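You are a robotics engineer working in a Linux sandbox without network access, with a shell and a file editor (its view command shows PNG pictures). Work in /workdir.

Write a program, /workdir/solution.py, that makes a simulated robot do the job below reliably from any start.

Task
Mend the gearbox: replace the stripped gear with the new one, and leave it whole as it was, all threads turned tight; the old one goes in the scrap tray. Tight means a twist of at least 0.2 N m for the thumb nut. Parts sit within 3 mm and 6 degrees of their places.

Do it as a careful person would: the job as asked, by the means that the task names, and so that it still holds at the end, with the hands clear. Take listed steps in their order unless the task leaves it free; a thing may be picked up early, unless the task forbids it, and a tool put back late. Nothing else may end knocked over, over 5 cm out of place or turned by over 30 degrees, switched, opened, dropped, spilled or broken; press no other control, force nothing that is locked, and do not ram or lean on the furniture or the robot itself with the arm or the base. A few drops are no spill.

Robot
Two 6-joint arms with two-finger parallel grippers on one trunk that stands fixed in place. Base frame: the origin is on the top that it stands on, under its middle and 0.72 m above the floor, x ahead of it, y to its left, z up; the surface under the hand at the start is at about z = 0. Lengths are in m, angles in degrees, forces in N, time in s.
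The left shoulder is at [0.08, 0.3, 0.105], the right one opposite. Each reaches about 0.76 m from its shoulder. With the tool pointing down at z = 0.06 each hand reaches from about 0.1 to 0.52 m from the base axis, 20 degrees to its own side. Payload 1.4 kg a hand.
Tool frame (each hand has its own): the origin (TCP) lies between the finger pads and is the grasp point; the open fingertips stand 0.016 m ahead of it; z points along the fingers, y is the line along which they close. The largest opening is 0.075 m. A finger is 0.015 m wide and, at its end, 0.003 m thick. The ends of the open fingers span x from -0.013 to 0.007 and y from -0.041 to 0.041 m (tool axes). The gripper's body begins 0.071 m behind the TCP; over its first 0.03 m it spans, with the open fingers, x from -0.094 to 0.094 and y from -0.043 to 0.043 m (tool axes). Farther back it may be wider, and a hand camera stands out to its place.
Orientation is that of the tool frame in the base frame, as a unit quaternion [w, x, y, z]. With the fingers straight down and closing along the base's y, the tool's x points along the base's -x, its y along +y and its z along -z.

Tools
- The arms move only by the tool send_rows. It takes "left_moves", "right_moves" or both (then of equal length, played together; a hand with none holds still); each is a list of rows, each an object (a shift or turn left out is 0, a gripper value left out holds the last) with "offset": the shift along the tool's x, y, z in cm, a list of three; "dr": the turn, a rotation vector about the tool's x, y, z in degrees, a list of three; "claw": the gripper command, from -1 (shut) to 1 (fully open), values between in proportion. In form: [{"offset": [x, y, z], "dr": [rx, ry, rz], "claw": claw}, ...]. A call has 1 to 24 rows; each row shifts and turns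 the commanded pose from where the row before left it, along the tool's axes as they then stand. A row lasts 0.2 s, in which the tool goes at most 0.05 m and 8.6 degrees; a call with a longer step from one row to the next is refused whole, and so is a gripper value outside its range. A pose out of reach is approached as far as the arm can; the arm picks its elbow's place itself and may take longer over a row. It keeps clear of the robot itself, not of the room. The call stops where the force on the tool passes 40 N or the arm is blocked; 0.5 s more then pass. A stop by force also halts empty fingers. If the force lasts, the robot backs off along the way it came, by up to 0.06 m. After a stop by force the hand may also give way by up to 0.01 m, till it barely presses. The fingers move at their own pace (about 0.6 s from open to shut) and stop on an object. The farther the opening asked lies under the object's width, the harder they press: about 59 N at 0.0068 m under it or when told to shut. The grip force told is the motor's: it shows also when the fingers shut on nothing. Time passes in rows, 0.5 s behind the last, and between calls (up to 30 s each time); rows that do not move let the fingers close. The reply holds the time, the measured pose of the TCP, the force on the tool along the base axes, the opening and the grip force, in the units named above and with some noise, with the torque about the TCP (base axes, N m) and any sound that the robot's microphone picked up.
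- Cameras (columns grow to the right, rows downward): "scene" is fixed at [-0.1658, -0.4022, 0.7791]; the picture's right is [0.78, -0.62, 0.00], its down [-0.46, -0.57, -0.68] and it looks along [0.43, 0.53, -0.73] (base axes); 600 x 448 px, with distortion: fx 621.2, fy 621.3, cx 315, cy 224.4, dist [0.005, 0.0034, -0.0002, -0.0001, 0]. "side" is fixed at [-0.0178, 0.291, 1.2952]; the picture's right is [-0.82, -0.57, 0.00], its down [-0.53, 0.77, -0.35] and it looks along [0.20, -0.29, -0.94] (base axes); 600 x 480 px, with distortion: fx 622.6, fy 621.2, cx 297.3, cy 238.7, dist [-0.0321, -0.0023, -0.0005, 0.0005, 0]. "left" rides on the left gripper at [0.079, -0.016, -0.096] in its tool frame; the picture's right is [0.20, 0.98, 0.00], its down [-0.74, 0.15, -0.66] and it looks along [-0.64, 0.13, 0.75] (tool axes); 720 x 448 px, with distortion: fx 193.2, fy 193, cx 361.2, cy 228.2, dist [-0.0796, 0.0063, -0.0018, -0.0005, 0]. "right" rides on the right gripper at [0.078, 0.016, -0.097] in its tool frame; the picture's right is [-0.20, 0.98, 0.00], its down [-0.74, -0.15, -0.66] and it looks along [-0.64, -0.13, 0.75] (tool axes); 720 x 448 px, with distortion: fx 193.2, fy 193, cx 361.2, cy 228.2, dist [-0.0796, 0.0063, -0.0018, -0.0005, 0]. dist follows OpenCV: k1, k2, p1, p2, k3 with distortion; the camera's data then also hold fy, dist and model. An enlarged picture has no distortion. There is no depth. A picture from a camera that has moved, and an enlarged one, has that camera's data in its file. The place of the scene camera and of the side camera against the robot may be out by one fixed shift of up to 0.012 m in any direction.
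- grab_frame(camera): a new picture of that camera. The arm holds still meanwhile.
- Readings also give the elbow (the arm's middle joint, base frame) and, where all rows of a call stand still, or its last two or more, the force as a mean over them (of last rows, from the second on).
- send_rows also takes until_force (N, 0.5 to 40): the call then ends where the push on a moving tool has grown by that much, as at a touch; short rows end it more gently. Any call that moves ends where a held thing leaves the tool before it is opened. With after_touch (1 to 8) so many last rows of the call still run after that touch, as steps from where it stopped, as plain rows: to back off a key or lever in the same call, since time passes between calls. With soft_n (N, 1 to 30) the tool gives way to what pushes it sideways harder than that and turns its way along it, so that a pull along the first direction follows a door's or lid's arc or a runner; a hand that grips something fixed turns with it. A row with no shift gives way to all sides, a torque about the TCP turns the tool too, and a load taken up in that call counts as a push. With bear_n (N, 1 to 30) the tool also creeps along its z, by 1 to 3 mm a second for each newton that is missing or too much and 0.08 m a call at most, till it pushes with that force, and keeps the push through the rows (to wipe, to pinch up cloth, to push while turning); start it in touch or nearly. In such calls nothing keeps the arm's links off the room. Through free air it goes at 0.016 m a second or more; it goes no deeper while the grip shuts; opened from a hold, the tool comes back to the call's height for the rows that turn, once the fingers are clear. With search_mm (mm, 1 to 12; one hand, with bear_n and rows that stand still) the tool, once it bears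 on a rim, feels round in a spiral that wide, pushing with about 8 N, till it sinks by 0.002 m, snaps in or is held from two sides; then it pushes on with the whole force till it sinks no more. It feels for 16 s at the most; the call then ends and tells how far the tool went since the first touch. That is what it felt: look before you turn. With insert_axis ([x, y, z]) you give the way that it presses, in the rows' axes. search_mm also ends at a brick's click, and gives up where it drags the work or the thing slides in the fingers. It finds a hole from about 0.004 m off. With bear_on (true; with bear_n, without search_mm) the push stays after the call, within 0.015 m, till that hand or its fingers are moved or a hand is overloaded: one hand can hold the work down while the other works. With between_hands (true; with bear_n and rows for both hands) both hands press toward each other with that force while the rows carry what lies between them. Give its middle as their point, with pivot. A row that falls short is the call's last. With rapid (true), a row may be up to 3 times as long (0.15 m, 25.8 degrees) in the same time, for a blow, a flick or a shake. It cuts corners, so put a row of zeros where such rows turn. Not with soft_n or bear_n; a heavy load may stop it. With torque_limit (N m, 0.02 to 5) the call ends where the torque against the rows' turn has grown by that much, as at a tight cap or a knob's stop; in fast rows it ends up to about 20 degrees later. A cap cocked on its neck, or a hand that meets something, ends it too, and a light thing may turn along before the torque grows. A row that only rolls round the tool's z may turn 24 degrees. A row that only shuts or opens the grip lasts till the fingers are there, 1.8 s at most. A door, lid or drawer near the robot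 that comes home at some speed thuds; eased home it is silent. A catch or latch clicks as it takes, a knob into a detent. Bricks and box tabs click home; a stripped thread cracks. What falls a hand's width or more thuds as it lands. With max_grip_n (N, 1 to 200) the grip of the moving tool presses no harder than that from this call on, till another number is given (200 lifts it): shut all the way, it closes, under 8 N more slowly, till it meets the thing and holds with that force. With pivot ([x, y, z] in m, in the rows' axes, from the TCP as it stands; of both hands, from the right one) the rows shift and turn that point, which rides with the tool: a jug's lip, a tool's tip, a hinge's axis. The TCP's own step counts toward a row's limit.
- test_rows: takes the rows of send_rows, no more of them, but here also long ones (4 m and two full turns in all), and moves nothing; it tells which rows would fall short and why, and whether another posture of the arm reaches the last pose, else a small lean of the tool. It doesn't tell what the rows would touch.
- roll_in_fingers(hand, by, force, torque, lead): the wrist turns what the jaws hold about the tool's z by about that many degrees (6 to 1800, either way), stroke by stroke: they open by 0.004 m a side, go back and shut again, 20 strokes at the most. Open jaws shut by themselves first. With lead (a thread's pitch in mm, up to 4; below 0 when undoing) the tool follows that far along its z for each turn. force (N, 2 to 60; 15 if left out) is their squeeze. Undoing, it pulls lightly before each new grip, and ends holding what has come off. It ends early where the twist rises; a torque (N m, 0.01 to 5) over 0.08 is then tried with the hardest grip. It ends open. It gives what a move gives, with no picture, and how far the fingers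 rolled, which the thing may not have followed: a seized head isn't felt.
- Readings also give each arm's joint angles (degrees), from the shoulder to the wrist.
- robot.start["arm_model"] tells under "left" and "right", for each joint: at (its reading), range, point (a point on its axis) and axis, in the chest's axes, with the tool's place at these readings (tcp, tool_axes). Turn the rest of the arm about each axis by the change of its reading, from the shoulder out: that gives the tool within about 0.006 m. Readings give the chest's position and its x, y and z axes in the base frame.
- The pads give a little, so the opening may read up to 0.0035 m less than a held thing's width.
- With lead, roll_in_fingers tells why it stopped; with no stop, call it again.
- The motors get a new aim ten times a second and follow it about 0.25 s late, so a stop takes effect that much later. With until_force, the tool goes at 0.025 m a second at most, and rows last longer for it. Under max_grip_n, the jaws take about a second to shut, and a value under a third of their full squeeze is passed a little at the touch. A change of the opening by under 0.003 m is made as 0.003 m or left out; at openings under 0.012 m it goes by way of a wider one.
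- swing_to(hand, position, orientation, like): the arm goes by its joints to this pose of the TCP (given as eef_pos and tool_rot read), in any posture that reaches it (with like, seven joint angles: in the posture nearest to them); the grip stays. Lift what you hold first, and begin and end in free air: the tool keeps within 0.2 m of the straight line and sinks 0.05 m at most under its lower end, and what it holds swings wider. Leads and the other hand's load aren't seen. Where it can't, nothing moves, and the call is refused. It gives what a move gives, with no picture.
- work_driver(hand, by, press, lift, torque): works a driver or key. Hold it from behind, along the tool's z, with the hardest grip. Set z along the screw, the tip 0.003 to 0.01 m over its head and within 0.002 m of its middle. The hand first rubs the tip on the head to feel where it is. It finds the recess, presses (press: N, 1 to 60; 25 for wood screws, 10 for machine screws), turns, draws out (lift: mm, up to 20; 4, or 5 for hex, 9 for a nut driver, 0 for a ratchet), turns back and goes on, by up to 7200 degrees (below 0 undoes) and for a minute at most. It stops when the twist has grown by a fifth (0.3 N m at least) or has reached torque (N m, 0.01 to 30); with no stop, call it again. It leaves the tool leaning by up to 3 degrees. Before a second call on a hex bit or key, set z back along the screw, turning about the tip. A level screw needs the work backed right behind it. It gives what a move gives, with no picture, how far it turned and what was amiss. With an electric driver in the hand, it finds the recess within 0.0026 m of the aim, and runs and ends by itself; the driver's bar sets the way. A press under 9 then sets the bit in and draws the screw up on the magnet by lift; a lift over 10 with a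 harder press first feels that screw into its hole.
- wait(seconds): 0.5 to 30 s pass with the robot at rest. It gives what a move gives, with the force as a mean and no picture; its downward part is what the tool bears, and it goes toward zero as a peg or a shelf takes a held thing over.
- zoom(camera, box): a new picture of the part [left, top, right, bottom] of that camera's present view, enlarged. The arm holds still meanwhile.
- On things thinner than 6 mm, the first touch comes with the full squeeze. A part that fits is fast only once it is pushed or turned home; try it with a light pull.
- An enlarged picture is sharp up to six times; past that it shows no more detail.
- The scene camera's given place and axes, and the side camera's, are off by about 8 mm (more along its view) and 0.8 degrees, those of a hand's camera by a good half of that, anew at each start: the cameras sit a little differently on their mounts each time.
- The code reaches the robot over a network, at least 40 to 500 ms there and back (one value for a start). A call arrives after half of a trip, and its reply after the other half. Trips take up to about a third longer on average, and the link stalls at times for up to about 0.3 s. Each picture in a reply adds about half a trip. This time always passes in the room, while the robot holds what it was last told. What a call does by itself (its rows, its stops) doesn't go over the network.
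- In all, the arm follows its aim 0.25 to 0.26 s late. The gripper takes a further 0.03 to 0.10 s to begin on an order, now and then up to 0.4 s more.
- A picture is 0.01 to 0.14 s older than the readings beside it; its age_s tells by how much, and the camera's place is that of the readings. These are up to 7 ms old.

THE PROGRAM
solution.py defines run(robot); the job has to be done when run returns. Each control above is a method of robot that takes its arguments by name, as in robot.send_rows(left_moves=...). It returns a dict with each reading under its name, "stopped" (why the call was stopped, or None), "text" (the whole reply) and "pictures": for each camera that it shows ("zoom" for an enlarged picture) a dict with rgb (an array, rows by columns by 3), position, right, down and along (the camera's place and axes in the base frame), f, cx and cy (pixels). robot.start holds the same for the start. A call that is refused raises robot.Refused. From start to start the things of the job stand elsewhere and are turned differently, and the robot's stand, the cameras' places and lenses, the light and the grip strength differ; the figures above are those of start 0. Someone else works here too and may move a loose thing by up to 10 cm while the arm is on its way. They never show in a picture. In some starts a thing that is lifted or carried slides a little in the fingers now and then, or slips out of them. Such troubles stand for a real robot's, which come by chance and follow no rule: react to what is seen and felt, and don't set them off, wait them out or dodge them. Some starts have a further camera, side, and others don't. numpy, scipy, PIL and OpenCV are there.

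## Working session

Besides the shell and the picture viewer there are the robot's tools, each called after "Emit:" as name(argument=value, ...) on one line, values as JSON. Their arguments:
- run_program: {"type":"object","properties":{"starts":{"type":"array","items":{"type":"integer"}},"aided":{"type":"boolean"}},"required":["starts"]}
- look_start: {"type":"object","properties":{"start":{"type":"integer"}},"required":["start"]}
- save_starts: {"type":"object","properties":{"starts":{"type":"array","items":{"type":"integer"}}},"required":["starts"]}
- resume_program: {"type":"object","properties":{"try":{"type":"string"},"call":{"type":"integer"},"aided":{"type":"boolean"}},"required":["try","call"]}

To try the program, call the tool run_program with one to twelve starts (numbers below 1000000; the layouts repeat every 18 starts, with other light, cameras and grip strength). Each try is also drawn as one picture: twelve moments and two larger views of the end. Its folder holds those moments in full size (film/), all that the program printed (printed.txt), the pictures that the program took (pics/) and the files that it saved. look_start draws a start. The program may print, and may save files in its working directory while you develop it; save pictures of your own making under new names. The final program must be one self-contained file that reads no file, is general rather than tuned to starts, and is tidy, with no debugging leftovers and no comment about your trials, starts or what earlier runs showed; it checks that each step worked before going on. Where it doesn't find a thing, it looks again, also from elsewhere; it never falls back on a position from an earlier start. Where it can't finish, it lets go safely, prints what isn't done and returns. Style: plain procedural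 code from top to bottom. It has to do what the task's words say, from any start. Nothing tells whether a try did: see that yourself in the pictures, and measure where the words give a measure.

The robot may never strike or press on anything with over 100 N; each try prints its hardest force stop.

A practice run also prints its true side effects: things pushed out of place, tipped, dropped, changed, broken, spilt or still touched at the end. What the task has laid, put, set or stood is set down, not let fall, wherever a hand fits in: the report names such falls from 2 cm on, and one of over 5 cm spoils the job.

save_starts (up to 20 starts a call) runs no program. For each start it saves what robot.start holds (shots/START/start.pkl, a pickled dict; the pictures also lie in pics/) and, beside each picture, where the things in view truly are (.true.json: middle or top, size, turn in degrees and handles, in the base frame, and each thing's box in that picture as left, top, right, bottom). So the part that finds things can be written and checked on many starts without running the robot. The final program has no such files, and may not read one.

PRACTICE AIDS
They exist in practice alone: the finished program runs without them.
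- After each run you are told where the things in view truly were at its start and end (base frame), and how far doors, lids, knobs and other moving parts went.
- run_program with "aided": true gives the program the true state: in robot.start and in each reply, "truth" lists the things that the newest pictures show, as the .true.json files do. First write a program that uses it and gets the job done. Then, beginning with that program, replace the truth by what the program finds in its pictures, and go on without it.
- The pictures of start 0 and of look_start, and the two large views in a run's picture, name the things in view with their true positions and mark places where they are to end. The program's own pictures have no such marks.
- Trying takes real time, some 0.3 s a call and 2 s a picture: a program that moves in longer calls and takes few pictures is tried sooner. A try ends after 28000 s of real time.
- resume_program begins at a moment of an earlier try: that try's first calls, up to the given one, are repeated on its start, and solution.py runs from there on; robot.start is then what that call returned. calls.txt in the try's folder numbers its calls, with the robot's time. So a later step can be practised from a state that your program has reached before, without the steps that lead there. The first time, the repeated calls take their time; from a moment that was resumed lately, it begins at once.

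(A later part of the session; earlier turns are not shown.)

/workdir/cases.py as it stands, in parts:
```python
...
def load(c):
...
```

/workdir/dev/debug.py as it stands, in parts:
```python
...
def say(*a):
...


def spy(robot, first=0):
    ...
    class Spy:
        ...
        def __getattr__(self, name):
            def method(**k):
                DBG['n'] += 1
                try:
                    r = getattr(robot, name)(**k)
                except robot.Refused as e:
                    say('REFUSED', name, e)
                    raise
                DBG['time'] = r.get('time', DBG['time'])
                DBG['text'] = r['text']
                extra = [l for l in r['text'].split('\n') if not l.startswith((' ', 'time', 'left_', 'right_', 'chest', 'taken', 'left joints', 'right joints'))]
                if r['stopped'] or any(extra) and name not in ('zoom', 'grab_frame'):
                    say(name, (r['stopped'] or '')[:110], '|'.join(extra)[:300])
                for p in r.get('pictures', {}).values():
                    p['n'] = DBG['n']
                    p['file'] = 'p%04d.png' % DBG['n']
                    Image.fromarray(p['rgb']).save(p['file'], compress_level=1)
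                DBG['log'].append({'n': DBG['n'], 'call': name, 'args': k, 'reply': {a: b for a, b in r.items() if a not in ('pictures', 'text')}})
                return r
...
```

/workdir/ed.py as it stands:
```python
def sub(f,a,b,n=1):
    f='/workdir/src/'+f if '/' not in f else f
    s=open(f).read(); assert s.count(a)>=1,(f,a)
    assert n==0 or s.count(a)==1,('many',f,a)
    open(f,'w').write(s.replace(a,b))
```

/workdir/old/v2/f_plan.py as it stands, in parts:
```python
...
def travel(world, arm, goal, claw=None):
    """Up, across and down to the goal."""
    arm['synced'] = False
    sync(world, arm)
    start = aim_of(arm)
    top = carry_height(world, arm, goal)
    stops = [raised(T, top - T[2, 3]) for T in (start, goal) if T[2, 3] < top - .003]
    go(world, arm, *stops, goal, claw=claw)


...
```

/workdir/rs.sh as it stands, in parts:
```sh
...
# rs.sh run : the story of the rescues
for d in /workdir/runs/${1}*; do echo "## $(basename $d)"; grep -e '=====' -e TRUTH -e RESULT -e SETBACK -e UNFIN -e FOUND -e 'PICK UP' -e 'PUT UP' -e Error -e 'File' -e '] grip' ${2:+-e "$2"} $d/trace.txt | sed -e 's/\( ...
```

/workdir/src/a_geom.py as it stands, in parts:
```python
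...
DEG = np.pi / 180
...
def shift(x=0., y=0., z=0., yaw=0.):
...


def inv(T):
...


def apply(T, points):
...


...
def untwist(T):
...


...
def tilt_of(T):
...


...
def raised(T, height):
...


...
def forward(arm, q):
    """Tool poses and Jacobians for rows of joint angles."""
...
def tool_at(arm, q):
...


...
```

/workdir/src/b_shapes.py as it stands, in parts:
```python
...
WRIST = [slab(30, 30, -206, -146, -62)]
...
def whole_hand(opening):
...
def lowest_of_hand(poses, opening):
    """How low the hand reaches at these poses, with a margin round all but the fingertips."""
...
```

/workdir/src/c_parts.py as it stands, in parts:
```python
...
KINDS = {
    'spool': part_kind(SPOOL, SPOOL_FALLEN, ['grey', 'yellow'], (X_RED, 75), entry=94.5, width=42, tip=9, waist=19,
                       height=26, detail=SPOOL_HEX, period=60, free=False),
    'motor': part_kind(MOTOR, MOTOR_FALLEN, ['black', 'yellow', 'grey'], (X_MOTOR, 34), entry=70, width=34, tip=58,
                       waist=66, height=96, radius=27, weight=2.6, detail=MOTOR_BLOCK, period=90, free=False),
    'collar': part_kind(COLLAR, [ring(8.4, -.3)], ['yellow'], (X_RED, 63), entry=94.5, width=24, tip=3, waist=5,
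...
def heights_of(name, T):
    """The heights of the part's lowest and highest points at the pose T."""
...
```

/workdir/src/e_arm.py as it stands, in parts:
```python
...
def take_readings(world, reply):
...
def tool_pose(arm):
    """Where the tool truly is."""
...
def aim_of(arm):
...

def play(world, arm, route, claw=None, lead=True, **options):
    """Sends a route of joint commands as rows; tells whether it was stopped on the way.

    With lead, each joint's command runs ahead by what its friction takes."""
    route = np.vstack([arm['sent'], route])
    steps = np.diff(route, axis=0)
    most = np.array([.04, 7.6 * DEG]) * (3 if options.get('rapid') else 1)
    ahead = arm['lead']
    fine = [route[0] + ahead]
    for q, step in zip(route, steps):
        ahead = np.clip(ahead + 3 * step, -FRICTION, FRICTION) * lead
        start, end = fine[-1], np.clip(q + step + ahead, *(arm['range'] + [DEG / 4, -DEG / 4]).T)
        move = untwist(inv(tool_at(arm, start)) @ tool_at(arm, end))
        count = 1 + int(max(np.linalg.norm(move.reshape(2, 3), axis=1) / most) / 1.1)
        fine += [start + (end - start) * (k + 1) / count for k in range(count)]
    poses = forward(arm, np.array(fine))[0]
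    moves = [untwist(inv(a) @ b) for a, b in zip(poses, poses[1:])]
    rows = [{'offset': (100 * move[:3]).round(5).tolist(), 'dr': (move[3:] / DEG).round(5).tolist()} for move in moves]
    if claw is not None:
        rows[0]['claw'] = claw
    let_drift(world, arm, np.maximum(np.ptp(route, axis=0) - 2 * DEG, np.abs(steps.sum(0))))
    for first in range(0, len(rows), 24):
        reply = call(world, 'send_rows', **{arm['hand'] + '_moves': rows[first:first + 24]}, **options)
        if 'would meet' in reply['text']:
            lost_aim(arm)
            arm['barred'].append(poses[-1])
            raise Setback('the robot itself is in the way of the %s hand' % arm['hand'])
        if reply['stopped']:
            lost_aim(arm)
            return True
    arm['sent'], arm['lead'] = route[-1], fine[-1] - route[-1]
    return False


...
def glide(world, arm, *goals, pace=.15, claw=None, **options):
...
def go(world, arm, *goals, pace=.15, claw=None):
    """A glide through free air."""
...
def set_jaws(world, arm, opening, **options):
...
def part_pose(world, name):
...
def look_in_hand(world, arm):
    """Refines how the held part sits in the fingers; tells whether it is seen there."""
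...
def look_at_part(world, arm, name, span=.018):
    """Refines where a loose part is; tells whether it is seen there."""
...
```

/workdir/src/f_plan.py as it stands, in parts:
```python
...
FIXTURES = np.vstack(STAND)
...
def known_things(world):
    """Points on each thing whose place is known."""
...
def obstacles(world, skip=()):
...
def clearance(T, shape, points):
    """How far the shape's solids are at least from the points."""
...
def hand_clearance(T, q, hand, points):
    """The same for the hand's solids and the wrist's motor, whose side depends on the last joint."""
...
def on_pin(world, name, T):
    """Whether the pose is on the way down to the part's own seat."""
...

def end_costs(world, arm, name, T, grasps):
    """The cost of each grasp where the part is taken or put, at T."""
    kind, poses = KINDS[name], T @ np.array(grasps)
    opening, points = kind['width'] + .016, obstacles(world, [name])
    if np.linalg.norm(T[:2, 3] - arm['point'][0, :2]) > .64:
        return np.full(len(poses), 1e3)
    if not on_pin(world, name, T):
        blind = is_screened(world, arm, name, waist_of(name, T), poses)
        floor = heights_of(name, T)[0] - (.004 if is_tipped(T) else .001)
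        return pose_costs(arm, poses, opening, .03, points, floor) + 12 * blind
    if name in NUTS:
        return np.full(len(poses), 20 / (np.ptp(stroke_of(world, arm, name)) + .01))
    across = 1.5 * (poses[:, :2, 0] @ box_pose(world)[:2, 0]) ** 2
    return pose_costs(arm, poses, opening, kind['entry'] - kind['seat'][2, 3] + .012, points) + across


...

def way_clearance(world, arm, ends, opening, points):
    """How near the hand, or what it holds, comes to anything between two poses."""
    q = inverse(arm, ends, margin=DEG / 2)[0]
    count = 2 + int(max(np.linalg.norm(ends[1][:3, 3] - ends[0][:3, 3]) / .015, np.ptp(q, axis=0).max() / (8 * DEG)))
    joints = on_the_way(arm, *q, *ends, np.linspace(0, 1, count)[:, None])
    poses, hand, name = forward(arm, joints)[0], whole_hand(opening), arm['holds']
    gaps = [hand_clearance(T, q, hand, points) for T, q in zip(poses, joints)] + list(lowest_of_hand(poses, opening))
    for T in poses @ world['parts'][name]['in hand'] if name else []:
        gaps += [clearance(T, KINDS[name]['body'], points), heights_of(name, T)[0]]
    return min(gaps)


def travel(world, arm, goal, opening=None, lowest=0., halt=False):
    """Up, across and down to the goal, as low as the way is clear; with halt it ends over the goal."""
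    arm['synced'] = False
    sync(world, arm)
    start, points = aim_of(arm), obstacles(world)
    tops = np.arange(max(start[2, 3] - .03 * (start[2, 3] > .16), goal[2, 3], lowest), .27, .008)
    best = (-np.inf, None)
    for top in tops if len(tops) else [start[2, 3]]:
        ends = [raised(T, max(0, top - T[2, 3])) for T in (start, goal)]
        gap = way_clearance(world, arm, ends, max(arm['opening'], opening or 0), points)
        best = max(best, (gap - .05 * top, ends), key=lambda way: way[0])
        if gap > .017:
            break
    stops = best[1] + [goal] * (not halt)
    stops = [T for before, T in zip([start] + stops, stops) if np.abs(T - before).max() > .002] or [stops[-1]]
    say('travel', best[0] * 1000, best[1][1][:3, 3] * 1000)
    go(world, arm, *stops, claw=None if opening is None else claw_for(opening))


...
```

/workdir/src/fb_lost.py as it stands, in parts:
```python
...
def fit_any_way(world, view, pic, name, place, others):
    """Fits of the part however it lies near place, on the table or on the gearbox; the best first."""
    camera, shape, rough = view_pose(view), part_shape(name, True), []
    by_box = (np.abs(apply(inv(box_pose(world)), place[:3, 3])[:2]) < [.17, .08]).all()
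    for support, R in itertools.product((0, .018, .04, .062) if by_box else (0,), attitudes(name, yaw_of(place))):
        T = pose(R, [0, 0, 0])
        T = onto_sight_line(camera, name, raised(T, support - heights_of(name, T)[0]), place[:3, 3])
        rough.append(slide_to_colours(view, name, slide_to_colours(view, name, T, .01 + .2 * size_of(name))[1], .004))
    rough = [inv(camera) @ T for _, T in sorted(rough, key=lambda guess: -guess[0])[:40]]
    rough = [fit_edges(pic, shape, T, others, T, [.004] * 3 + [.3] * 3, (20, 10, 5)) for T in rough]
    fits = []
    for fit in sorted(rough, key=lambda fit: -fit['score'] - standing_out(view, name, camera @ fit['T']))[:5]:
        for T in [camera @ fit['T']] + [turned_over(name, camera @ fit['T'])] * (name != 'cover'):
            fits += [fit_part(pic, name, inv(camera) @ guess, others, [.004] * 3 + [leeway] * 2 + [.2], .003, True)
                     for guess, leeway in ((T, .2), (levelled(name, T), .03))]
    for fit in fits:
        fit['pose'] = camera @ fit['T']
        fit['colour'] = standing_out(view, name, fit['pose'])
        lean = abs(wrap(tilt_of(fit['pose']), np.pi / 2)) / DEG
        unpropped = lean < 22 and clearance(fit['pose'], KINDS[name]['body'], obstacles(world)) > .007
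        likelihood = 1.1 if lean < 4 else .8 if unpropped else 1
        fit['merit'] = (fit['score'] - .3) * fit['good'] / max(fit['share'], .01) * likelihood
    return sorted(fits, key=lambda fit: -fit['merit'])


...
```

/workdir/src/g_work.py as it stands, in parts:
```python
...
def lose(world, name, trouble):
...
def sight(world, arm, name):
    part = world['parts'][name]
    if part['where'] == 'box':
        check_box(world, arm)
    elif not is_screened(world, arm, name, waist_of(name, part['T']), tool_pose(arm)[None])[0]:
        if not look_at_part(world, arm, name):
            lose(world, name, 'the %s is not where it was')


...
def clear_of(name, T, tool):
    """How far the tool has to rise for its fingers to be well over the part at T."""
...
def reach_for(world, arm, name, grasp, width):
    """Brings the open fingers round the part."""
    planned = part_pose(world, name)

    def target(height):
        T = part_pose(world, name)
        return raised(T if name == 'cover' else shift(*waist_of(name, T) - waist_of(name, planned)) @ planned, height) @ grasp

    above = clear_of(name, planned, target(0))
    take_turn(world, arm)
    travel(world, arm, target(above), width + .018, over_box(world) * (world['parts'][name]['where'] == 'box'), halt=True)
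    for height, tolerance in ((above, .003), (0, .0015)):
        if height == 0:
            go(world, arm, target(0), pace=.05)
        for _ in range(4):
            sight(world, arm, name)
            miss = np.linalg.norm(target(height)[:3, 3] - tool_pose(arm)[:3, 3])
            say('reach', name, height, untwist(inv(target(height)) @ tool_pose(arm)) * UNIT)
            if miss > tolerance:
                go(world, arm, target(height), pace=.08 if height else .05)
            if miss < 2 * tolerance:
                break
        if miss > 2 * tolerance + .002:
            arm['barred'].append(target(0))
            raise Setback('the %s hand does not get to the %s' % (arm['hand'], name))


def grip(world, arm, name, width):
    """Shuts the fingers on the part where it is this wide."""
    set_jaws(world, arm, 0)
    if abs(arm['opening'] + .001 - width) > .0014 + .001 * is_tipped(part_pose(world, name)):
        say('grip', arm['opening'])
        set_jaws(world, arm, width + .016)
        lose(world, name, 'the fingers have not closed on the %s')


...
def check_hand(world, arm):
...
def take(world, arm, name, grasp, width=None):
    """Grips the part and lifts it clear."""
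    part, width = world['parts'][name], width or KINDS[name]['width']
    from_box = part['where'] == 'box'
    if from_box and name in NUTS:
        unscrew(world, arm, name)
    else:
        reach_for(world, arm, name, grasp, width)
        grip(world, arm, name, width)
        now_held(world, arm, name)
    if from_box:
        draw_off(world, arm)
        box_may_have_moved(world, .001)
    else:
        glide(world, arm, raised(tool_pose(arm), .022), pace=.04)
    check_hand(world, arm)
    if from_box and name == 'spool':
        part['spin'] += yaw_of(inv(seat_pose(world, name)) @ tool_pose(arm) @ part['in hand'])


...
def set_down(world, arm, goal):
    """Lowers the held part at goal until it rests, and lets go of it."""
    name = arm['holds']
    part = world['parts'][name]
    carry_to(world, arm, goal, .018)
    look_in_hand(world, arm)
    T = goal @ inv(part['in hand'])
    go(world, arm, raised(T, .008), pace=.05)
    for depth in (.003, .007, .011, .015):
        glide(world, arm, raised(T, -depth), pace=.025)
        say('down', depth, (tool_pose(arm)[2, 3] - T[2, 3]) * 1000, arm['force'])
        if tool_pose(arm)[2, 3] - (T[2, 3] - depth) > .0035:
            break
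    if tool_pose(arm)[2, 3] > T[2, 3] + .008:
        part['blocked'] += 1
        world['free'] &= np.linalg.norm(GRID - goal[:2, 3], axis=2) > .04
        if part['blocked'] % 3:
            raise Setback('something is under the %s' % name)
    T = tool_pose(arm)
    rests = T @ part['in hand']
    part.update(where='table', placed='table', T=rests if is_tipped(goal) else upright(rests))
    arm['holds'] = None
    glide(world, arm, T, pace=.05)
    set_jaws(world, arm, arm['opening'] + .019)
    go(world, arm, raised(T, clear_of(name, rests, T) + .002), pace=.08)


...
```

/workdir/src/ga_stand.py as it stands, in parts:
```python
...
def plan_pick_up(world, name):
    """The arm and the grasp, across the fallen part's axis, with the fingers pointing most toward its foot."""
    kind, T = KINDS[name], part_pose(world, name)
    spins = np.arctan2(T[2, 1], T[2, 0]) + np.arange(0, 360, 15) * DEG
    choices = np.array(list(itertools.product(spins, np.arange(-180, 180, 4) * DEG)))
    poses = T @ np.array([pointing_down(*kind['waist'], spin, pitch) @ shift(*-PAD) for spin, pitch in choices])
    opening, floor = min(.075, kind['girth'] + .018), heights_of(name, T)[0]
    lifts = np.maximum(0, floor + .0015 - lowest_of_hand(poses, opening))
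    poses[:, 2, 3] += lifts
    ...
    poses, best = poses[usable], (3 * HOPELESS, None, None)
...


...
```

```bash
cd /workdir; sed -i "s/'left joints', 'right joints'))/'left joints', 'right joints', 'stops so far'))/" dev/debug.py; cat > story.sh <<'E'
#!/bin/bash
# story.sh run from to [extra grep -v pattern]: compact trace between call numbers
R=$(ls -d /workdir/runs/${1}* | tail -1)
awk -v a=$2 -v b=$3 '{n=substr($1,2)+0} n>=a && n<=b' $R/trace.txt | grep -v -e 'CHECKP' -e 'send_rows  stops so' -e 'swing_to  stops so' -e 'wait  stops' ${4:+-E -e "$4"} | sed -e 's/\(\.[0-9][0-9]\)[0-9]\{3,\}/\1/g' -e 's/ [0-9]*s\]/]/' -e 's/  */ /g' | cut -c1-${W:-140}
E
chmod +x story.sh; ./story.sh 046_start240 1203 1245 'travel|spot'; echo; ./story.sh 046_start240 471 512 'travel|spot|any way'
```

```text
[1210] any way blue gear p1210 tilt 171 share 0.54 merit 94 low -1 clear 3 colour 0.92 [308.95 -31.89 31.19]
[1210] any way blue gear p1210 tilt 33 share 0.46 merit 43 low -7 clear -4 colour 0.87 [315.5 -39.68 1.66]
[1210] FOUND blue gear [308.95 -31.89 31.19] 171.05 0.54 93.67
[1210] PICK UP blue gear 41.56 55.99
[1216] SETBACK the blue gear is not where it was
[1227] any way blue gear p1227 tilt 171 share 0.53 merit 98 low 1 clear 4 colour 0.91 [307.8 -31.08 32.4 ]
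[1227] any way blue gear p1227 tilt 8 share 0.48 merit 49 low -1 clear 3 colour 0.91 [312.71 -30.93 1.22]
[1227] FOUND blue gear [307.8 -31.08 32.4 ] 170.96 0.52 98.24
[1227] PICK UP blue gear 41.55 55.99
[1233] SETBACK the blue gear is not where it was
[1244] any way blue gear p1244 tilt 171 share 0.54 merit 104 low -0 clear 5 colour 0.91 [306.99 -31.56 31.77]
[1244] any way blue gear p1244 tilt 9 share 0.47 merit 46 low -2 clear 2 colour 0.91 [312.01 -31.37 0.51]
[1244] FOUND blue gear [306.99 -31.56 31.77] 170.97 0.54 104.10
[1244] PICK UP blue gear 40.86 59.99

[471] FOUND collar [158.34 -83.92 4.36] 0.83 0.63 46.67
[471] PARK collar right 7.69 [ 120. -100.] 0.0
[475] reach collar 0.02 [ -5.91 -1.7 -221.65 21.01 2.54 -0. ]
[477] reach collar 0.02 [ 2.85 1.58 -1.35 -0.07 0.14 0.07]
[480] reach collar 0 [ 0.51 1.33 -10.53 -0.07 0.14 0.17]
[482] reach collar 0 [ 0.41 1.29 -10.47 0.01 0.13 0.34]
[484] reach collar 0 [ 0.29 1.25 -10.32 0.07 0.23 0.36]
[486] SETBACK the collar is not where it was
[497] FOUND collar [159.11 -86.51 2.8 ] 0.56 0.72 59.09
[497] PARK collar right 8.92 [ 120. -100.] 6.00
[501] reach collar 0.02 [ 17.87 -0.02 -214.63 16.95 5.4 -0.18]
[503] reach collar 0.02 [ 3.79 2.95 0.2 -0.29 -0. -0.17]
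[506] SETBACK the collar is not where it was
```

```bash
cd /workdir; grep -e '^\[12\(1[1-6]\) ' runs/046_start240/calls.txt runs/046_start240/trace.txt | cut -c1-150; sed -n '1211,1216p;476,486p' runs/046_start240/calls.txt | cut -c1-60 | tr '\n' ';'; python3 show.py 046_start240 1210 1216 480 506
```

```text
runs/046_start240/trace.txt:[1211 2233s] swing_to  stops so far: 1
runs/046_start240/trace.txt:[1211 2233s] travel 6.130644460704396 [ 200. -400.  244.]
runs/046_start240/trace.txt:[1212 2239s] send_rows  stops so far: 1
runs/046_start240/trace.txt:[1213 2240s] swing_to  stops so far: 1
runs/046_start240/trace.txt:[1213 2240s] travel 5.688100779992452 [314.8  -24.45 269.88]
runs/046_start240/trace.txt:[1214 2246s] send_rows  stops so far: 1
runs/046_start240/trace.txt:[1215 2249s] send_rows  stops so far: 1
runs/046_start240/trace.txt:[1216 2249s] SETBACK the blue gear is not where it was
476 954.2 s send_rows;477 954.4 s zoom;478 955.4 s send_rows;479 956.7 s send_rows;480 956.9 s zoom;481 958.0 s send_rows;482 958.1 s zoom;483 959.2 s send_rows;484 959.3 s zoom;485 960.4 s send_rows;486 960.6 s zoom;1211 2233.2 s swing_to;1212 2238.8 s send_rows;1213 2239.7 s swing_to;1214 2246.2 s send_rows;1215 2249.1 s send_rows;1216 2249.2 s zoom;
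```

View /workdir/v/m.png

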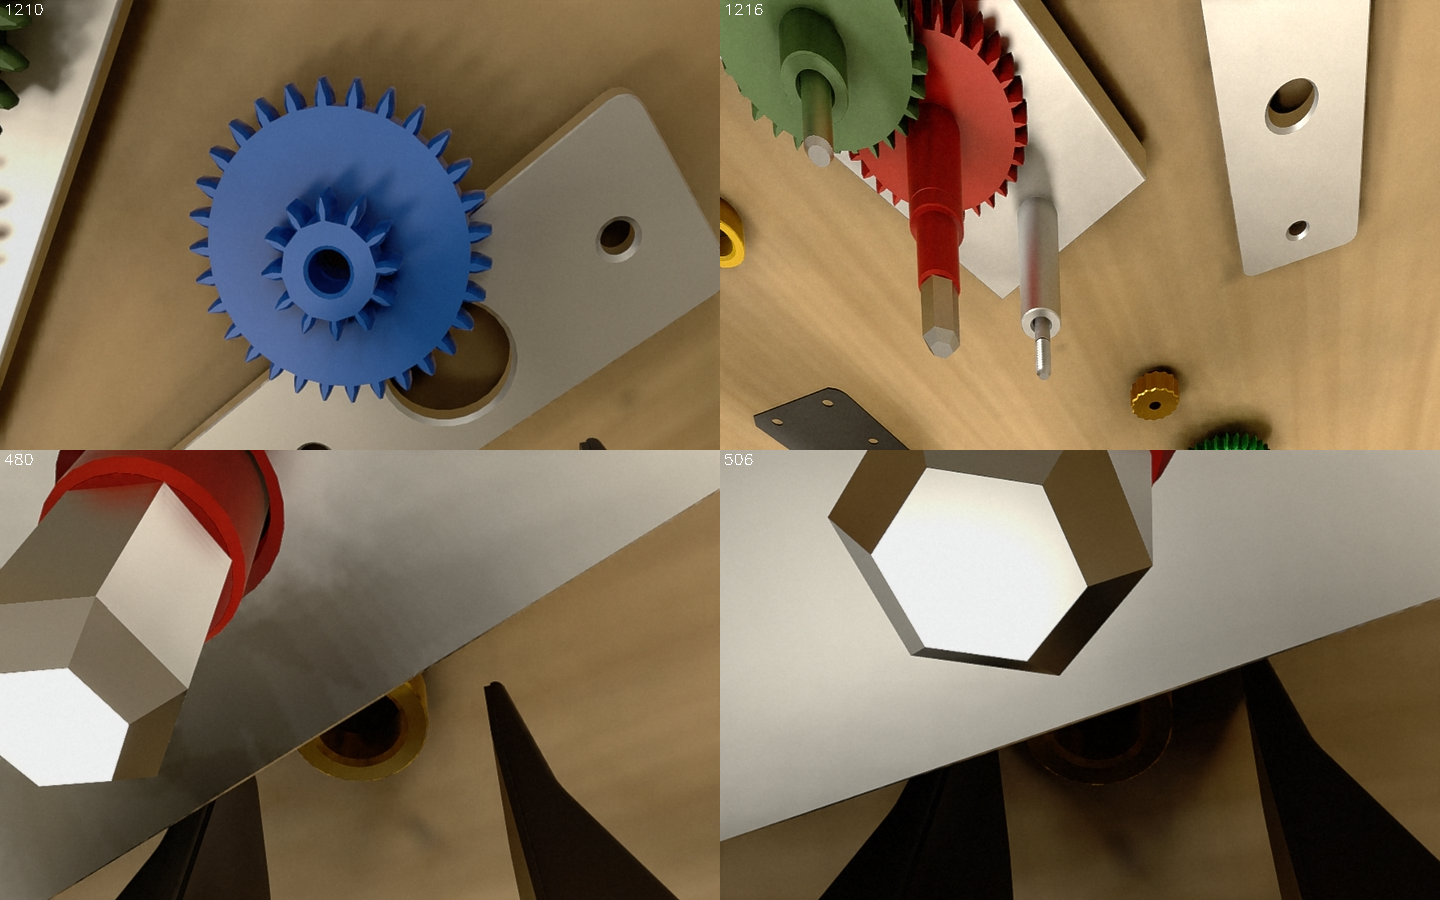

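```bash
cd /workdir; sed -n '/^def finger_shape/,$p' src/b_shapes.py; cat > t28.py <<'E'
import pickle,glob,sys
exec(''.join(open(f).read() for f in sorted(glob.glob('/workdir/src/*.py'))))
np.set_printoptions(precision=1,suppress=True,linewidth=200)
d=glob.glob('runs/%s*'%sys.argv[1])[0]; log=pickle.load(open(d+'/log.pkl','rb'))
for n in map(int,sys.argv[2:]):
    ck=max(k for k in (int(f.split('ck')[-1][:-4]) for f in glob.glob(d+'/ck*.pkl')) if k<=n)
    w=pickle.load(open(d+'/ck%d.pkl'%ck,'rb'))
    e=[e for e in log if e['n']==n and 'reply' in e][0]; hand='left' if 'left_moves' in e['args'] else 'right'
    take_readings(w,e['reply']); arm=w['arms'][hand]; T=tool_pose(arm)
    tr=[t for x in log if 'reply' in x and x['n']<=n+1 for t in x['reply'].get('truth') or [] if t['name']=='gearbox base'][-1]
    print(n,hand,'tool',T[:3,3]*1000,'tilt',round(tilt_of(T)/DEG),'box',w['state'][24:26]*1000,round(w['state'][26]/DEG),tr['centre'],tr['yaw'],'F',arm['force'])
    H=whole_hand(arm['opening'])
    for name,P in list(known_things(w).items())+[('fix',FIXTURES)]:
        L=apply(inv(T),P); D=np.array([(L@f['planes'][:,:3].T+f['planes'][:,3]).max(1) for f in H if 'planes' in f]); i,j=np.unravel_index(D.argmin(),D.shape)
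        if D.min()<.025: print('   ',name,'solid',i,'gap %.1f'%(D.min()*1000),'at',L[j]*1000, 'wrist %.0f'%(1000*clearance(T@shift(-.044,yaw=arm['q'][5]),WRIST,P)))
E
python3 t28.py 046_start240 479 483 505; python3 t28.py 046_start247 668 670
```

```text
def finger_shape(opening):
    """The edges of the finger ends that the hand camera sees."""
    outline = (((-2.5, 0, 16), (5.5, 0, 16)), ((7, .5, 15.2), (7, 2.2, 15.2)), ((-5, 0, 14.3), (-25, 0, -7.5)),
               ((7, 2.95, 13.5), (7, 7.6, -12)), ((7.3, 9.3, -17), (7.7, 19.5, -41.7)))
    core = [(x, y, z) for z, back, thick in ((15, -3, 2), (-12, -28, 7)) for x in (back, 6.6) for y in (.3, thick)]
    shape = []
    for side in (-1, 1):
        shape += [line(on_finger(side, opening, edge), .5 if edge[0][2] > 15 else 1.5) for edge in outline]
        shape.append(solid(on_finger(side, opening, core)))
    return shape


FINGER = ((16, -4, 3), (-13, -31, 8), (-37, -56, 18), (-47, -95, 23), (-71, -95, 29))  # z, back and thickness
WRIST = [slab(30, 30, -206, -146, -62)]


def hand_shape(opening, grow=0.):
    """Solids of the fingers and of the gripper's body."""
    shape = [slab(52, 43, -116, -71, -42)]
    for side, levels in itertools.product((-1, 1), zip(FINGER, FINGER[1:])):
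        corners = [(x, y, z + grow * (z > 0)) for z, back, thick in levels
                   for x in (back - grow, 7.5 + grow) for y in (-grow, thick + grow)]
        shape.append(solid(on_finger(side, opening, corners)))
    return shape


def whole_hand(opening):
    return hand_shape(opening) + [drum(34, -230, -116, -44), slab(64, 36, -132, -86, 44)]


def lowest_of_hand(poses, opening):
    """How low the hand reaches at these poses, with a margin round all but the fingertips."""
    finger = [(x, y, z) for x, z, thick in ((7, 16, 3), (-4, 16, 3), (-97, -43, 27)) for y in (0, thick)]
    camera = [(x, y, z) for x, z in ((91, -85), (109, -103)) for y in (-36, 36)]
    corners = np.array(on_finger(1, opening, finger) + on_finger(-1, opening, finger) + camera) * MM
    return (poses[..., 2, :3] @ corners.T).min(-1) + poses[..., 2, 3]
479 right tool [159.4 -86.9  33.7] tilt 180 box [208.4 -42.5] -80 [0.203, -0.041, 0.038] -80.0 F [-2.  -1.4 11.6]
    gearbox solid 1 gap 3.8 at [  7.3 -22.2  19.8] wrist 87
    cover solid 2 gap 9.2 at [ 14.8 -45.4 -29.3] wrist 100
    blue gear solid 2 gap 21.4 at [ 27.8 -50.1  -8.9] wrist 100
    stripped gear solid 1 gap 9.9 at [ 16.7 -36.3   1.1] wrist 100
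    fix solid 3 gap 13.2 at [-145.7  -45.1  -46.4] wrist 59
483 right tool [158.9 -86.5  33.6] tilt 180 box [208.4 -42.5] -80 [0.203, -0.041, 0.038] -80.0 F [-2.2 -1.6 15.2]
    gearbox solid 1 gap 3.7 at [  7.8 -22.   19.7] wrist 87
    cover solid 2 gap 9.1 at [ 15.3 -45.3 -29.3] wrist 100
    blue gear solid 2 gap 21.3 at [ 28.2 -50.   -8.9] wrist 100
    stripped gear solid 1 gap 9.8 at [ 17.2 -36.1   1. ] wrist 100
    fix solid 3 gap 12.8 at [-145.2  -44.5  -46.7] wrist 59
505 right tool [157.9 -86.9  23.2] tilt 174 box [208.4 -42.5] -80 [0.203, -0.041, 0.038] -80.0 F [0.6 0.3 1.5]
    gearbox solid 1 gap 4.4 at [ 11.9 -25.9  10.6] wrist 82
    cover solid 2 gap 19.9 at [ 27.4 -58.4 -37.2] wrist 100
    blue gear solid 2 gap 20.9 at [ 27.8 -49.5  -7.8] wrist 100
    stripped gear solid 1 gap 18.5 at [ 26.  -26.2   2. ] wrist 100
    fix solid 7 gap 0.8 at [-98.4  41.1 -47. ] wrist 40
668 right tool [ 183.8 -115.    16.7] tilt 136 box [259.3  41.1] -119 [0.265, 0.035, 0.038] -120.0 F [ 0.8 -1.9  2.4]
    gearbox solid 1 gap 13.2 at [-15.9 -38.6  18.9] wrist 100
    spool solid 10 gap 21.2 at [ 55.9 -55.3 -65. ] wrist 100
    cover solid 2 gap 14.8 at [-53.  -36.7 -13.6] wrist 100
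    new gear solid 10 gap 3.3 at [ 111.1  -38.8 -108.9] wrist 100
670 right tool [ 184.2 -113.1   16.1] tilt 135 box [259.3  41.1] -119 [0.265, 0.035, 0.038] -120.0 F [ 0.8 -1.   0.1]
    gearbox solid 1 gap 12.2 at [-15.  -37.9  17.3] wrist 100
    spool solid 10 gap 19.5 at [ 56.6 -54.7 -66.7] wrist 100
    cover solid 2 gap 13.2 at [-52.2 -35.9 -15.1] wrist 100
    new gear solid 10 gap 3.9 at [ 111.8  -38.3 -110.7] wrist 100
```

```bash
cd /workdir; ./story.sh 046_start243 700 1021 'travel|spot|any way|reach|search|down' | head -36; echo; ./story.sh 046_start241 585 966 'travel|spot|any way|search|down' | uniq -f1 | sed -n '1,6p;28,50p'
```

```text
[700] draw stripped gear 0.011 [ 0.21 -0.34 55.55 0.24 -0.16 -0.33] [ 0.4 -0.6 -1.8]
[704] DROPPED stripped gear [ 201.96 -265.39 92.91] 17.18
[705] TRUTH stripped gear ([0.217, -0.26, 0.019], 19, [-0.007, 0.045])
[713] FOUND stripped gear [ 212.51 -260.38 2.5 ] 18.66 0.70 104.15
[713] PARK stripped gear right 10.98 [ 192. -460.] 11.99
[736] MOVE stripped gear tray right 18.76 44.00
[743] SETBACK the robot itself is in the way of the right hand
[746] MOVE stripped gear tray right 18.88 44.00
[761] SETBACK the stripped gear is not seen in the fingers
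[774] MOVE stripped gear tray right 18.89 44.00
[787] SETBACK the stripped gear is not seen in the fingers
[800] MOVE stripped gear tray right 18.93 44.00
[810] SETBACK the stripped gear is not seen in the fingers
[823] MOVE stripped gear tray right 18.95 44.00
[833] SETBACK the stripped gear is not seen in the fingers
[846] MOVE stripped gear tray right 18.95 44.00
[857] SETBACK the stripped gear is not seen in the fingers
[870] MOVE stripped gear tray right 18.97 44.00
[880] SETBACK the stripped gear is not seen in the fingers
[893] MOVE stripped gear tray right 18.98 44.00
[907] SETBACK the stripped gear is not seen in the fingers
[920] MOVE stripped gear tray right 19.00 44.00
[933] SETBACK the stripped gear is not seen in the fingers
[946] MOVE stripped gear tray right 18.90 44.00
[959] SETBACK the robot itself is in the way of the right hand
[972] MOVE stripped gear tray right 18.90 44.00
[983] SETBACK the stripped gear is not seen in the fingers
[996] MOVE stripped gear tray right 18.89 44.00
[1021] RESULT stripped gear table ([0.329, 0.277, 0.02], 0, [0.004, 0.035])

[588] DROPPED cover [188.51 57.49 110.86] 0.0
[589] TRUTH cover ([0.184, 0.061, 0.007], 0, [0.0, 0.014])
[597] FOUND cover [180.75 60.51 -0.51] 1.89 0.65 236.08
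[597] SETBACK no hand can take the cover to a free place
[630] FOUND cover [182.1 60.63 -0.2 ] 1.88 0.66 242.52
[630] SETBACK no hand can take the cover to a free place
[934] reach cover 0 [ 1.07 -0.9 -14.08 -0.57 0.23 0.44]
[936] reach cover 0 [ 1. -0.91 -14.08 -0.58 0.26 0.4 ]
[938] reach cover 0 [ 0.83 -0.81 -13.76 -0.65 0.16 0.15]
[940] reach cover 0 [ 0.77 -0.83 -13.74 -0.68 0.13 0.06]
[941] SETBACK the left hand does not get to the cover
[944] PARK cover left 17.68 [156. 104.] 19.99
[947] reach cover 0.02 [ 18.75 -0.27 -53.99 -0.04 -0.03 -0.21]
[949] reach cover 0.02 [-1.26 -0.72 0.7 -0.03 -0.03 -1.03]
[951] reach cover 0 [ 0.34 1.55 -1.81 -0.18 0.05 -0.87]
[966] RESULT cover table ([0.159, 0.1, 0.007], 0, [0.0, 0.014])
[966] ===== spacer
```

```bash
cd /workdir; cat > /tmp/e4.py <<'E'
from ed import sub
sub('e_arm.py', '''        move = untwist(inv(tool_at(arm, start)) @ tool_at(arm, end))
        count = 1 + int(max(np.linalg.norm(move.reshape(2, 3), axis=1) / most) / 1.1)
        fine += [start + (end - start) * (k + 1) / count for k in range(count)]
    poses = forward(arm, np.array(fine))[0]
    moves = [untwist(inv(a) @ b) for a, b in zip(poses, poses[1:])]
    rows = [{'offset': (100 * move[:3]).round(5).tolist(), 'dr': (move[3:] / DEG).round(5).tolist()} for move in moves]
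''', '''        count = 1
        while (np.linalg.norm(moves_along(arm, np.linspace(start, end, count + 1)), axis=2) > most).any():
            count += 1
        fine += list(np.linspace(start, end, count + 1)[1:])
    rows = [{'offset': (100 * offset).round(5).tolist(), 'dr': (spin / DEG).round(5).tolist()}
            for offset, spin in moves_along(arm, np.array(fine))]
''')
sub('e_arm.py', "most = np.array([.04, 7.6 * DEG]) *", "most = np.array([.044, 8.36 * DEG]) *")
sub('e_arm.py', "arm['barred'].append(poses[-1])", "arm['barred'].append(tool_at(arm, fine[-1]))")
sub('e_arm.py', '''def play(world, arm''', '''def moves_along(arm, route):
    """The tool's shift and turn, in its own axes, from each row of joint angles to the next."""
    poses = forward(arm, route)[0]
    return np.array([untwist(inv(a) @ b).reshape(2, 3) for a, b in zip(poses, poses[1:])])


def play(world, arm''')
sub('f_plan.py', '''def way_clearance(world, arm, ends, opening, points):
    """How near the hand, or what it holds, comes to anything between two poses."""
''', '''def way_clearance(world, arm, ends, opening):
    """How near the hand, or what it holds, comes to anything between two poses; the robot needs less of a berth."""
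''')
sub('f_plan.py', '''    gaps = [hand_clearance(T, q, hand, points) for T, q in zip(poses, joints)] + list(lowest_of_hand(poses, opening))
    for T in poses @ world['parts'][name]['in hand'] if name else []:
        gaps += [clearance(T, KINDS[name]['body'], points), heights_of(name, T)[0]]
    return min(gaps)
''', '''    held = poses @ world['parts'][name]['in hand'] if name else []
    gaps = list(lowest_of_hand(poses, opening)) + [heights_of(name, T)[0] for T in held]
    for points, grace in ((obstacles(world)[len(FIXTURES):], 0), (FIXTURES, .012)):
        gaps += [hand_clearance(T, q, hand, points) + grace for T, q in zip(poses, joints)]
        gaps += [clearance(T, KINDS[name]['body'], points) + grace for T in held]
    return min(gaps)
''')
sub('f_plan.py', "    start, points = aim_of(arm), obstacles(world)\n", "    start = aim_of(arm)\n")
sub('f_plan.py', "max(arm['opening'], opening or 0), points)", "max(arm['opening'], opening or 0))")
sub('f_plan.py', "    stops = best[1] + [goal] * (not halt)\n", "    stops = best[1] + [raised(goal, min(.07, best[1][1][2, 3] - goal[2, 3]) * halt)]\n")
sub('g_work.py', '''        if not look_at_part(world, arm, name):
            lose(''', '''        if not look_at_part(world, arm, name):
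            arm['barred'].append(tool_pose(arm))
            lose(''')
sub('g_work.py', '''        if height == 0:
            go(world, arm, target(0), pace=.05)
        for _ in range(4):
            sight(world, arm, name)
            miss = np.linalg.norm(target(height)[:3, 3] - tool_pose(arm)[:3, 3])
''', '''        if height == 0:
            go(world, arm, target(0), pace=.05)
        for _ in range(4):
            miss = np.linalg.norm(aim_of(arm)[:3, 3] - tool_pose(arm)[:3, 3])
            say('lag', height, miss * 1000)
            if height == 0 and miss > .007:
                break
            sight(world, arm, name)
            miss = np.linalg.norm(target(height)[:3, 3] - tool_pose(arm)[:3, 3])
''')
sub('g_work.py', '''        glide(world, arm, raised(tool_pose(arm), .022), pace=.04)
    check_hand(world, arm)
''', '''        glide(world, arm, raised(tool_pose(arm), .022), pace=.04)
    look_in_hand(world, arm)
''')
E
python3 /tmp/e4.py; cat > t29.py <<'E'
import pickle,glob,sys
exec(''.join(open(f).read() for f in sorted(glob.glob('/workdir/src/*.py'))))
import re
out=[]
for d in sorted(glob.glob('runs/043*')):
    log=pickle.load(open(d+'/log.pkl','rb')); w=pickle.load(open(sorted(glob.glob(d+'/ck*.pkl'))[0],'rb'))
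    ns=[int(m.group(1)) for m in re.finditer(r'\[(\d+) \d+s\] reach .* 0 \[',open(d+'/trace.txt').read())]
    for e in log:
        if 'fit' in e and e['n'] in ns:
            l=[np.linalg.norm(tool_at(w['arms'][h],a['q'])[:3,3]-tool_at(w['arms'][h],a['sent'])[:3,3]) for h,a in e['arms'].items() if tool_at(w['arms'][h],a['q'])[2,3]<.13]
            out+=l
print(len(out),np.percentile(out,[50,90,99,100])*1000)
E
python3 t29.py
```

```text
166 [1.60644365 2.95851137 4.92583316 5.19944149]
```

```bash
cd /workdir; cat > /tmp/e5.py <<'E'
from ed import sub
sub('f_plan.py', '''def end_costs(world''', '''def leeway(world, name, T):
    """How much wider than the part at T the fingers open; less where other things lie close by."""
    crowded = clearance(T, KINDS[name]['body'], obstacles(world, [name, 'tray'])) < .025
    return .009 if crowded and not on_pin(world, name, T) else .018


def end_costs(world''')
sub('f_plan.py', '''    opening, points = kind['width'] + .016, obstacles(world, [name])
    if np.linalg.norm(T[:2, 3] - arm['point'][0, :2]) > .64:
        return np.full(len(poses), 1e3)
''', '''    if np.linalg.norm(T[:2, 3] - arm['point'][0, :2]) > .64:
        return np.full(len(poses), 1e3)
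    opening, points = kind['width'] + .9 * leeway(world, name, T), obstacles(world, [name])
''')
sub('g_work.py', '''    above = clear_of(name, planned, target(0))
''', '''    above, extra = clear_of(name, planned, target(0)), leeway(world, name, planned)
''')
sub('g_work.py', "width + .018, over_box", "width + extra, over_box")
sub('g_work.py', "((above, .003), (0, .0015))", "((above, extra / 6), (0, .0015))")
sub('g_work.py', "set_jaws(world, arm, width + .016)\n        lose", "set_jaws(world, arm, width + leeway(world, name, part_pose(world, name)))\n        lose")
sub('g_work.py', "set_jaws(world, arm, arm['opening'] + .019)", "set_jaws(world, arm, arm['opening'] + .001 + leeway(world, name, rests))")
sub('ga_stand.py', "min(.075, kind['girth'] + .018)", "min(.075, kind['girth'] + leeway(world, name, T))")
E
python3 /tmp/e5.py; grep -n leeway src/*.py | cut -c1-140; sed -i "s/for guess, leeway in ((T, .2), (levelled(name, T), .03))\]/for guess, lean in ((T, .2), (levelled(name, T), .03))]/; s/\[.004\] \* 3 + \[leeway\] \* 2/[.004] * 3 + [lean] * 2/" src/fb_lost.py; ./build.sh dev/debug.py dev/full.py; cat plansim.py | head -30; time python3 plansim.py 6 14 | cut -c1-250
```

```text
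src/f_plan.py:85:def leeway(world, name, T):
src/f_plan.py:96:    opening, points = kind['width'] + .9 * leeway(world, name, T), obstacles(world, [name])
src/fb_lost.py:124:            fits += [fit_part(pic, name, inv(camera) @ guess, others, [.004] * 3 + [leeway] * 2 + [.2], .003, True)
src/fb_lost.py:125:                     for guess, leeway in ((T, .2), (levelled(name, T), .03))]
src/g_work.py:42:    above, extra = clear_of(name, planned, target(0)), leeway(world, name, planned)
src/g_work.py:70:        set_jaws(world, arm, width + leeway(world, name, part_pose(world, name)))
src/g_work.py:225:    set_jaws(world, arm, arm['opening'] + .001 + leeway(world, name, rests))
src/ga_stand.py:15:    opening, floor = min(.075, kind['girth'] + leeway(world, name, T)), heights_of(name, T)[0]
"""offline planning on the true layouts"""
exec(open('/workdir/show.py').read().split("if __name__")[0])
from lay import truth
import time
def say(*a): pass
LEAF={4:(.52,-.108,-92),8:(.58,-.1,-90),9:(.538,.025,-93)}
def true_world(s):
    class R: start=pickle.load(open('/workdir/shots/%d/start.pkl'%s,'rb'))
    w=new_world(R); t=truth(s); P=lambda n: shift(*t[n]['centre'][:2],0,t[n]['yaw']*DEG)
    w['state'][24:]=*t['gearbox base']['centre'][:2],t['gearbox base']['yaw']*DEG; w['gearbox']='found'
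    w['tray']=P('scrap tray'); w['leaflet']=(shift(*LEAF[s][:2],0,LEAF[s][2]*DEG) if s in LEAF else P('leaflet'))@shift(0,-.0965)
    w['parts']['new gear'].update(where='table',T=P('gear'))
    w['free']=(np.abs(GRID[...,1])<.56)&(GRID[...,0]>.06)&(GRID[...,0]<.6)
    return w
def draw(w,extra):
    im=np.full((260,600,3),235,np.uint8); px=lambda p:(int(300-p[1]*450),int(255-p[0]*450))
    for p in np.vstack([obstacles(w)]+extra): cv2.circle(im,px(p),1,(0,0,int(min(255,p[2]*2000))),-1)
    return im
ims=[]
for s in map(int,sys.argv[1:]):
    w=true_world(s); t0=time.time(); out=[]; extra=[]
    f=lambda n,c,a,G:'%s %s%.0f/%d'%(n.split()[-1][:3] if n[:3]=='nut' else n[:4],a['hand'][0].upper() if a else '-',c,round(np.degrees(np.arcsin(-G[2,0]))) if a else 0)
    w['kept for cover']=None
    hold={n:w['parts'][n]['where'] for n in list(KINDS)[:5]}
    for n in hold: w['parts'][n]['where']='lost'
    w['kept for cover']=plan_parking(w,'cover')[3]
    for n in hold: w['parts'][n]['where']='box'
    for n in list(KINDS)[:8]:
        c,a,G,spot=plan_parking(w,n); out.append(f(n,c,a,G))
        if n in NUTS and a: out[-1]+='(%d)'%(np.ptp(stroke_of(w,a,n))/DEG)
6 spoo R4/0 | moto L8/0 | coll R5/0 | mot L7/0(252) | spo R8/0(252) | cove R7/0 | spac R5/0 | blue L6/0 | stri L4/0 | new  R3/0 20s
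14 spoo R4/0 | moto R10/-6 | coll R5/0 | mot R13/0(120) | spo R7/0(243) | cove R8/0 | spac R6/0 | blue R6/0 | stri R215/-20 | via:stri R14/0 | new  R3/0 26s
real	0m46.861s
user	0m46.919s
sys	0m0.109s
```

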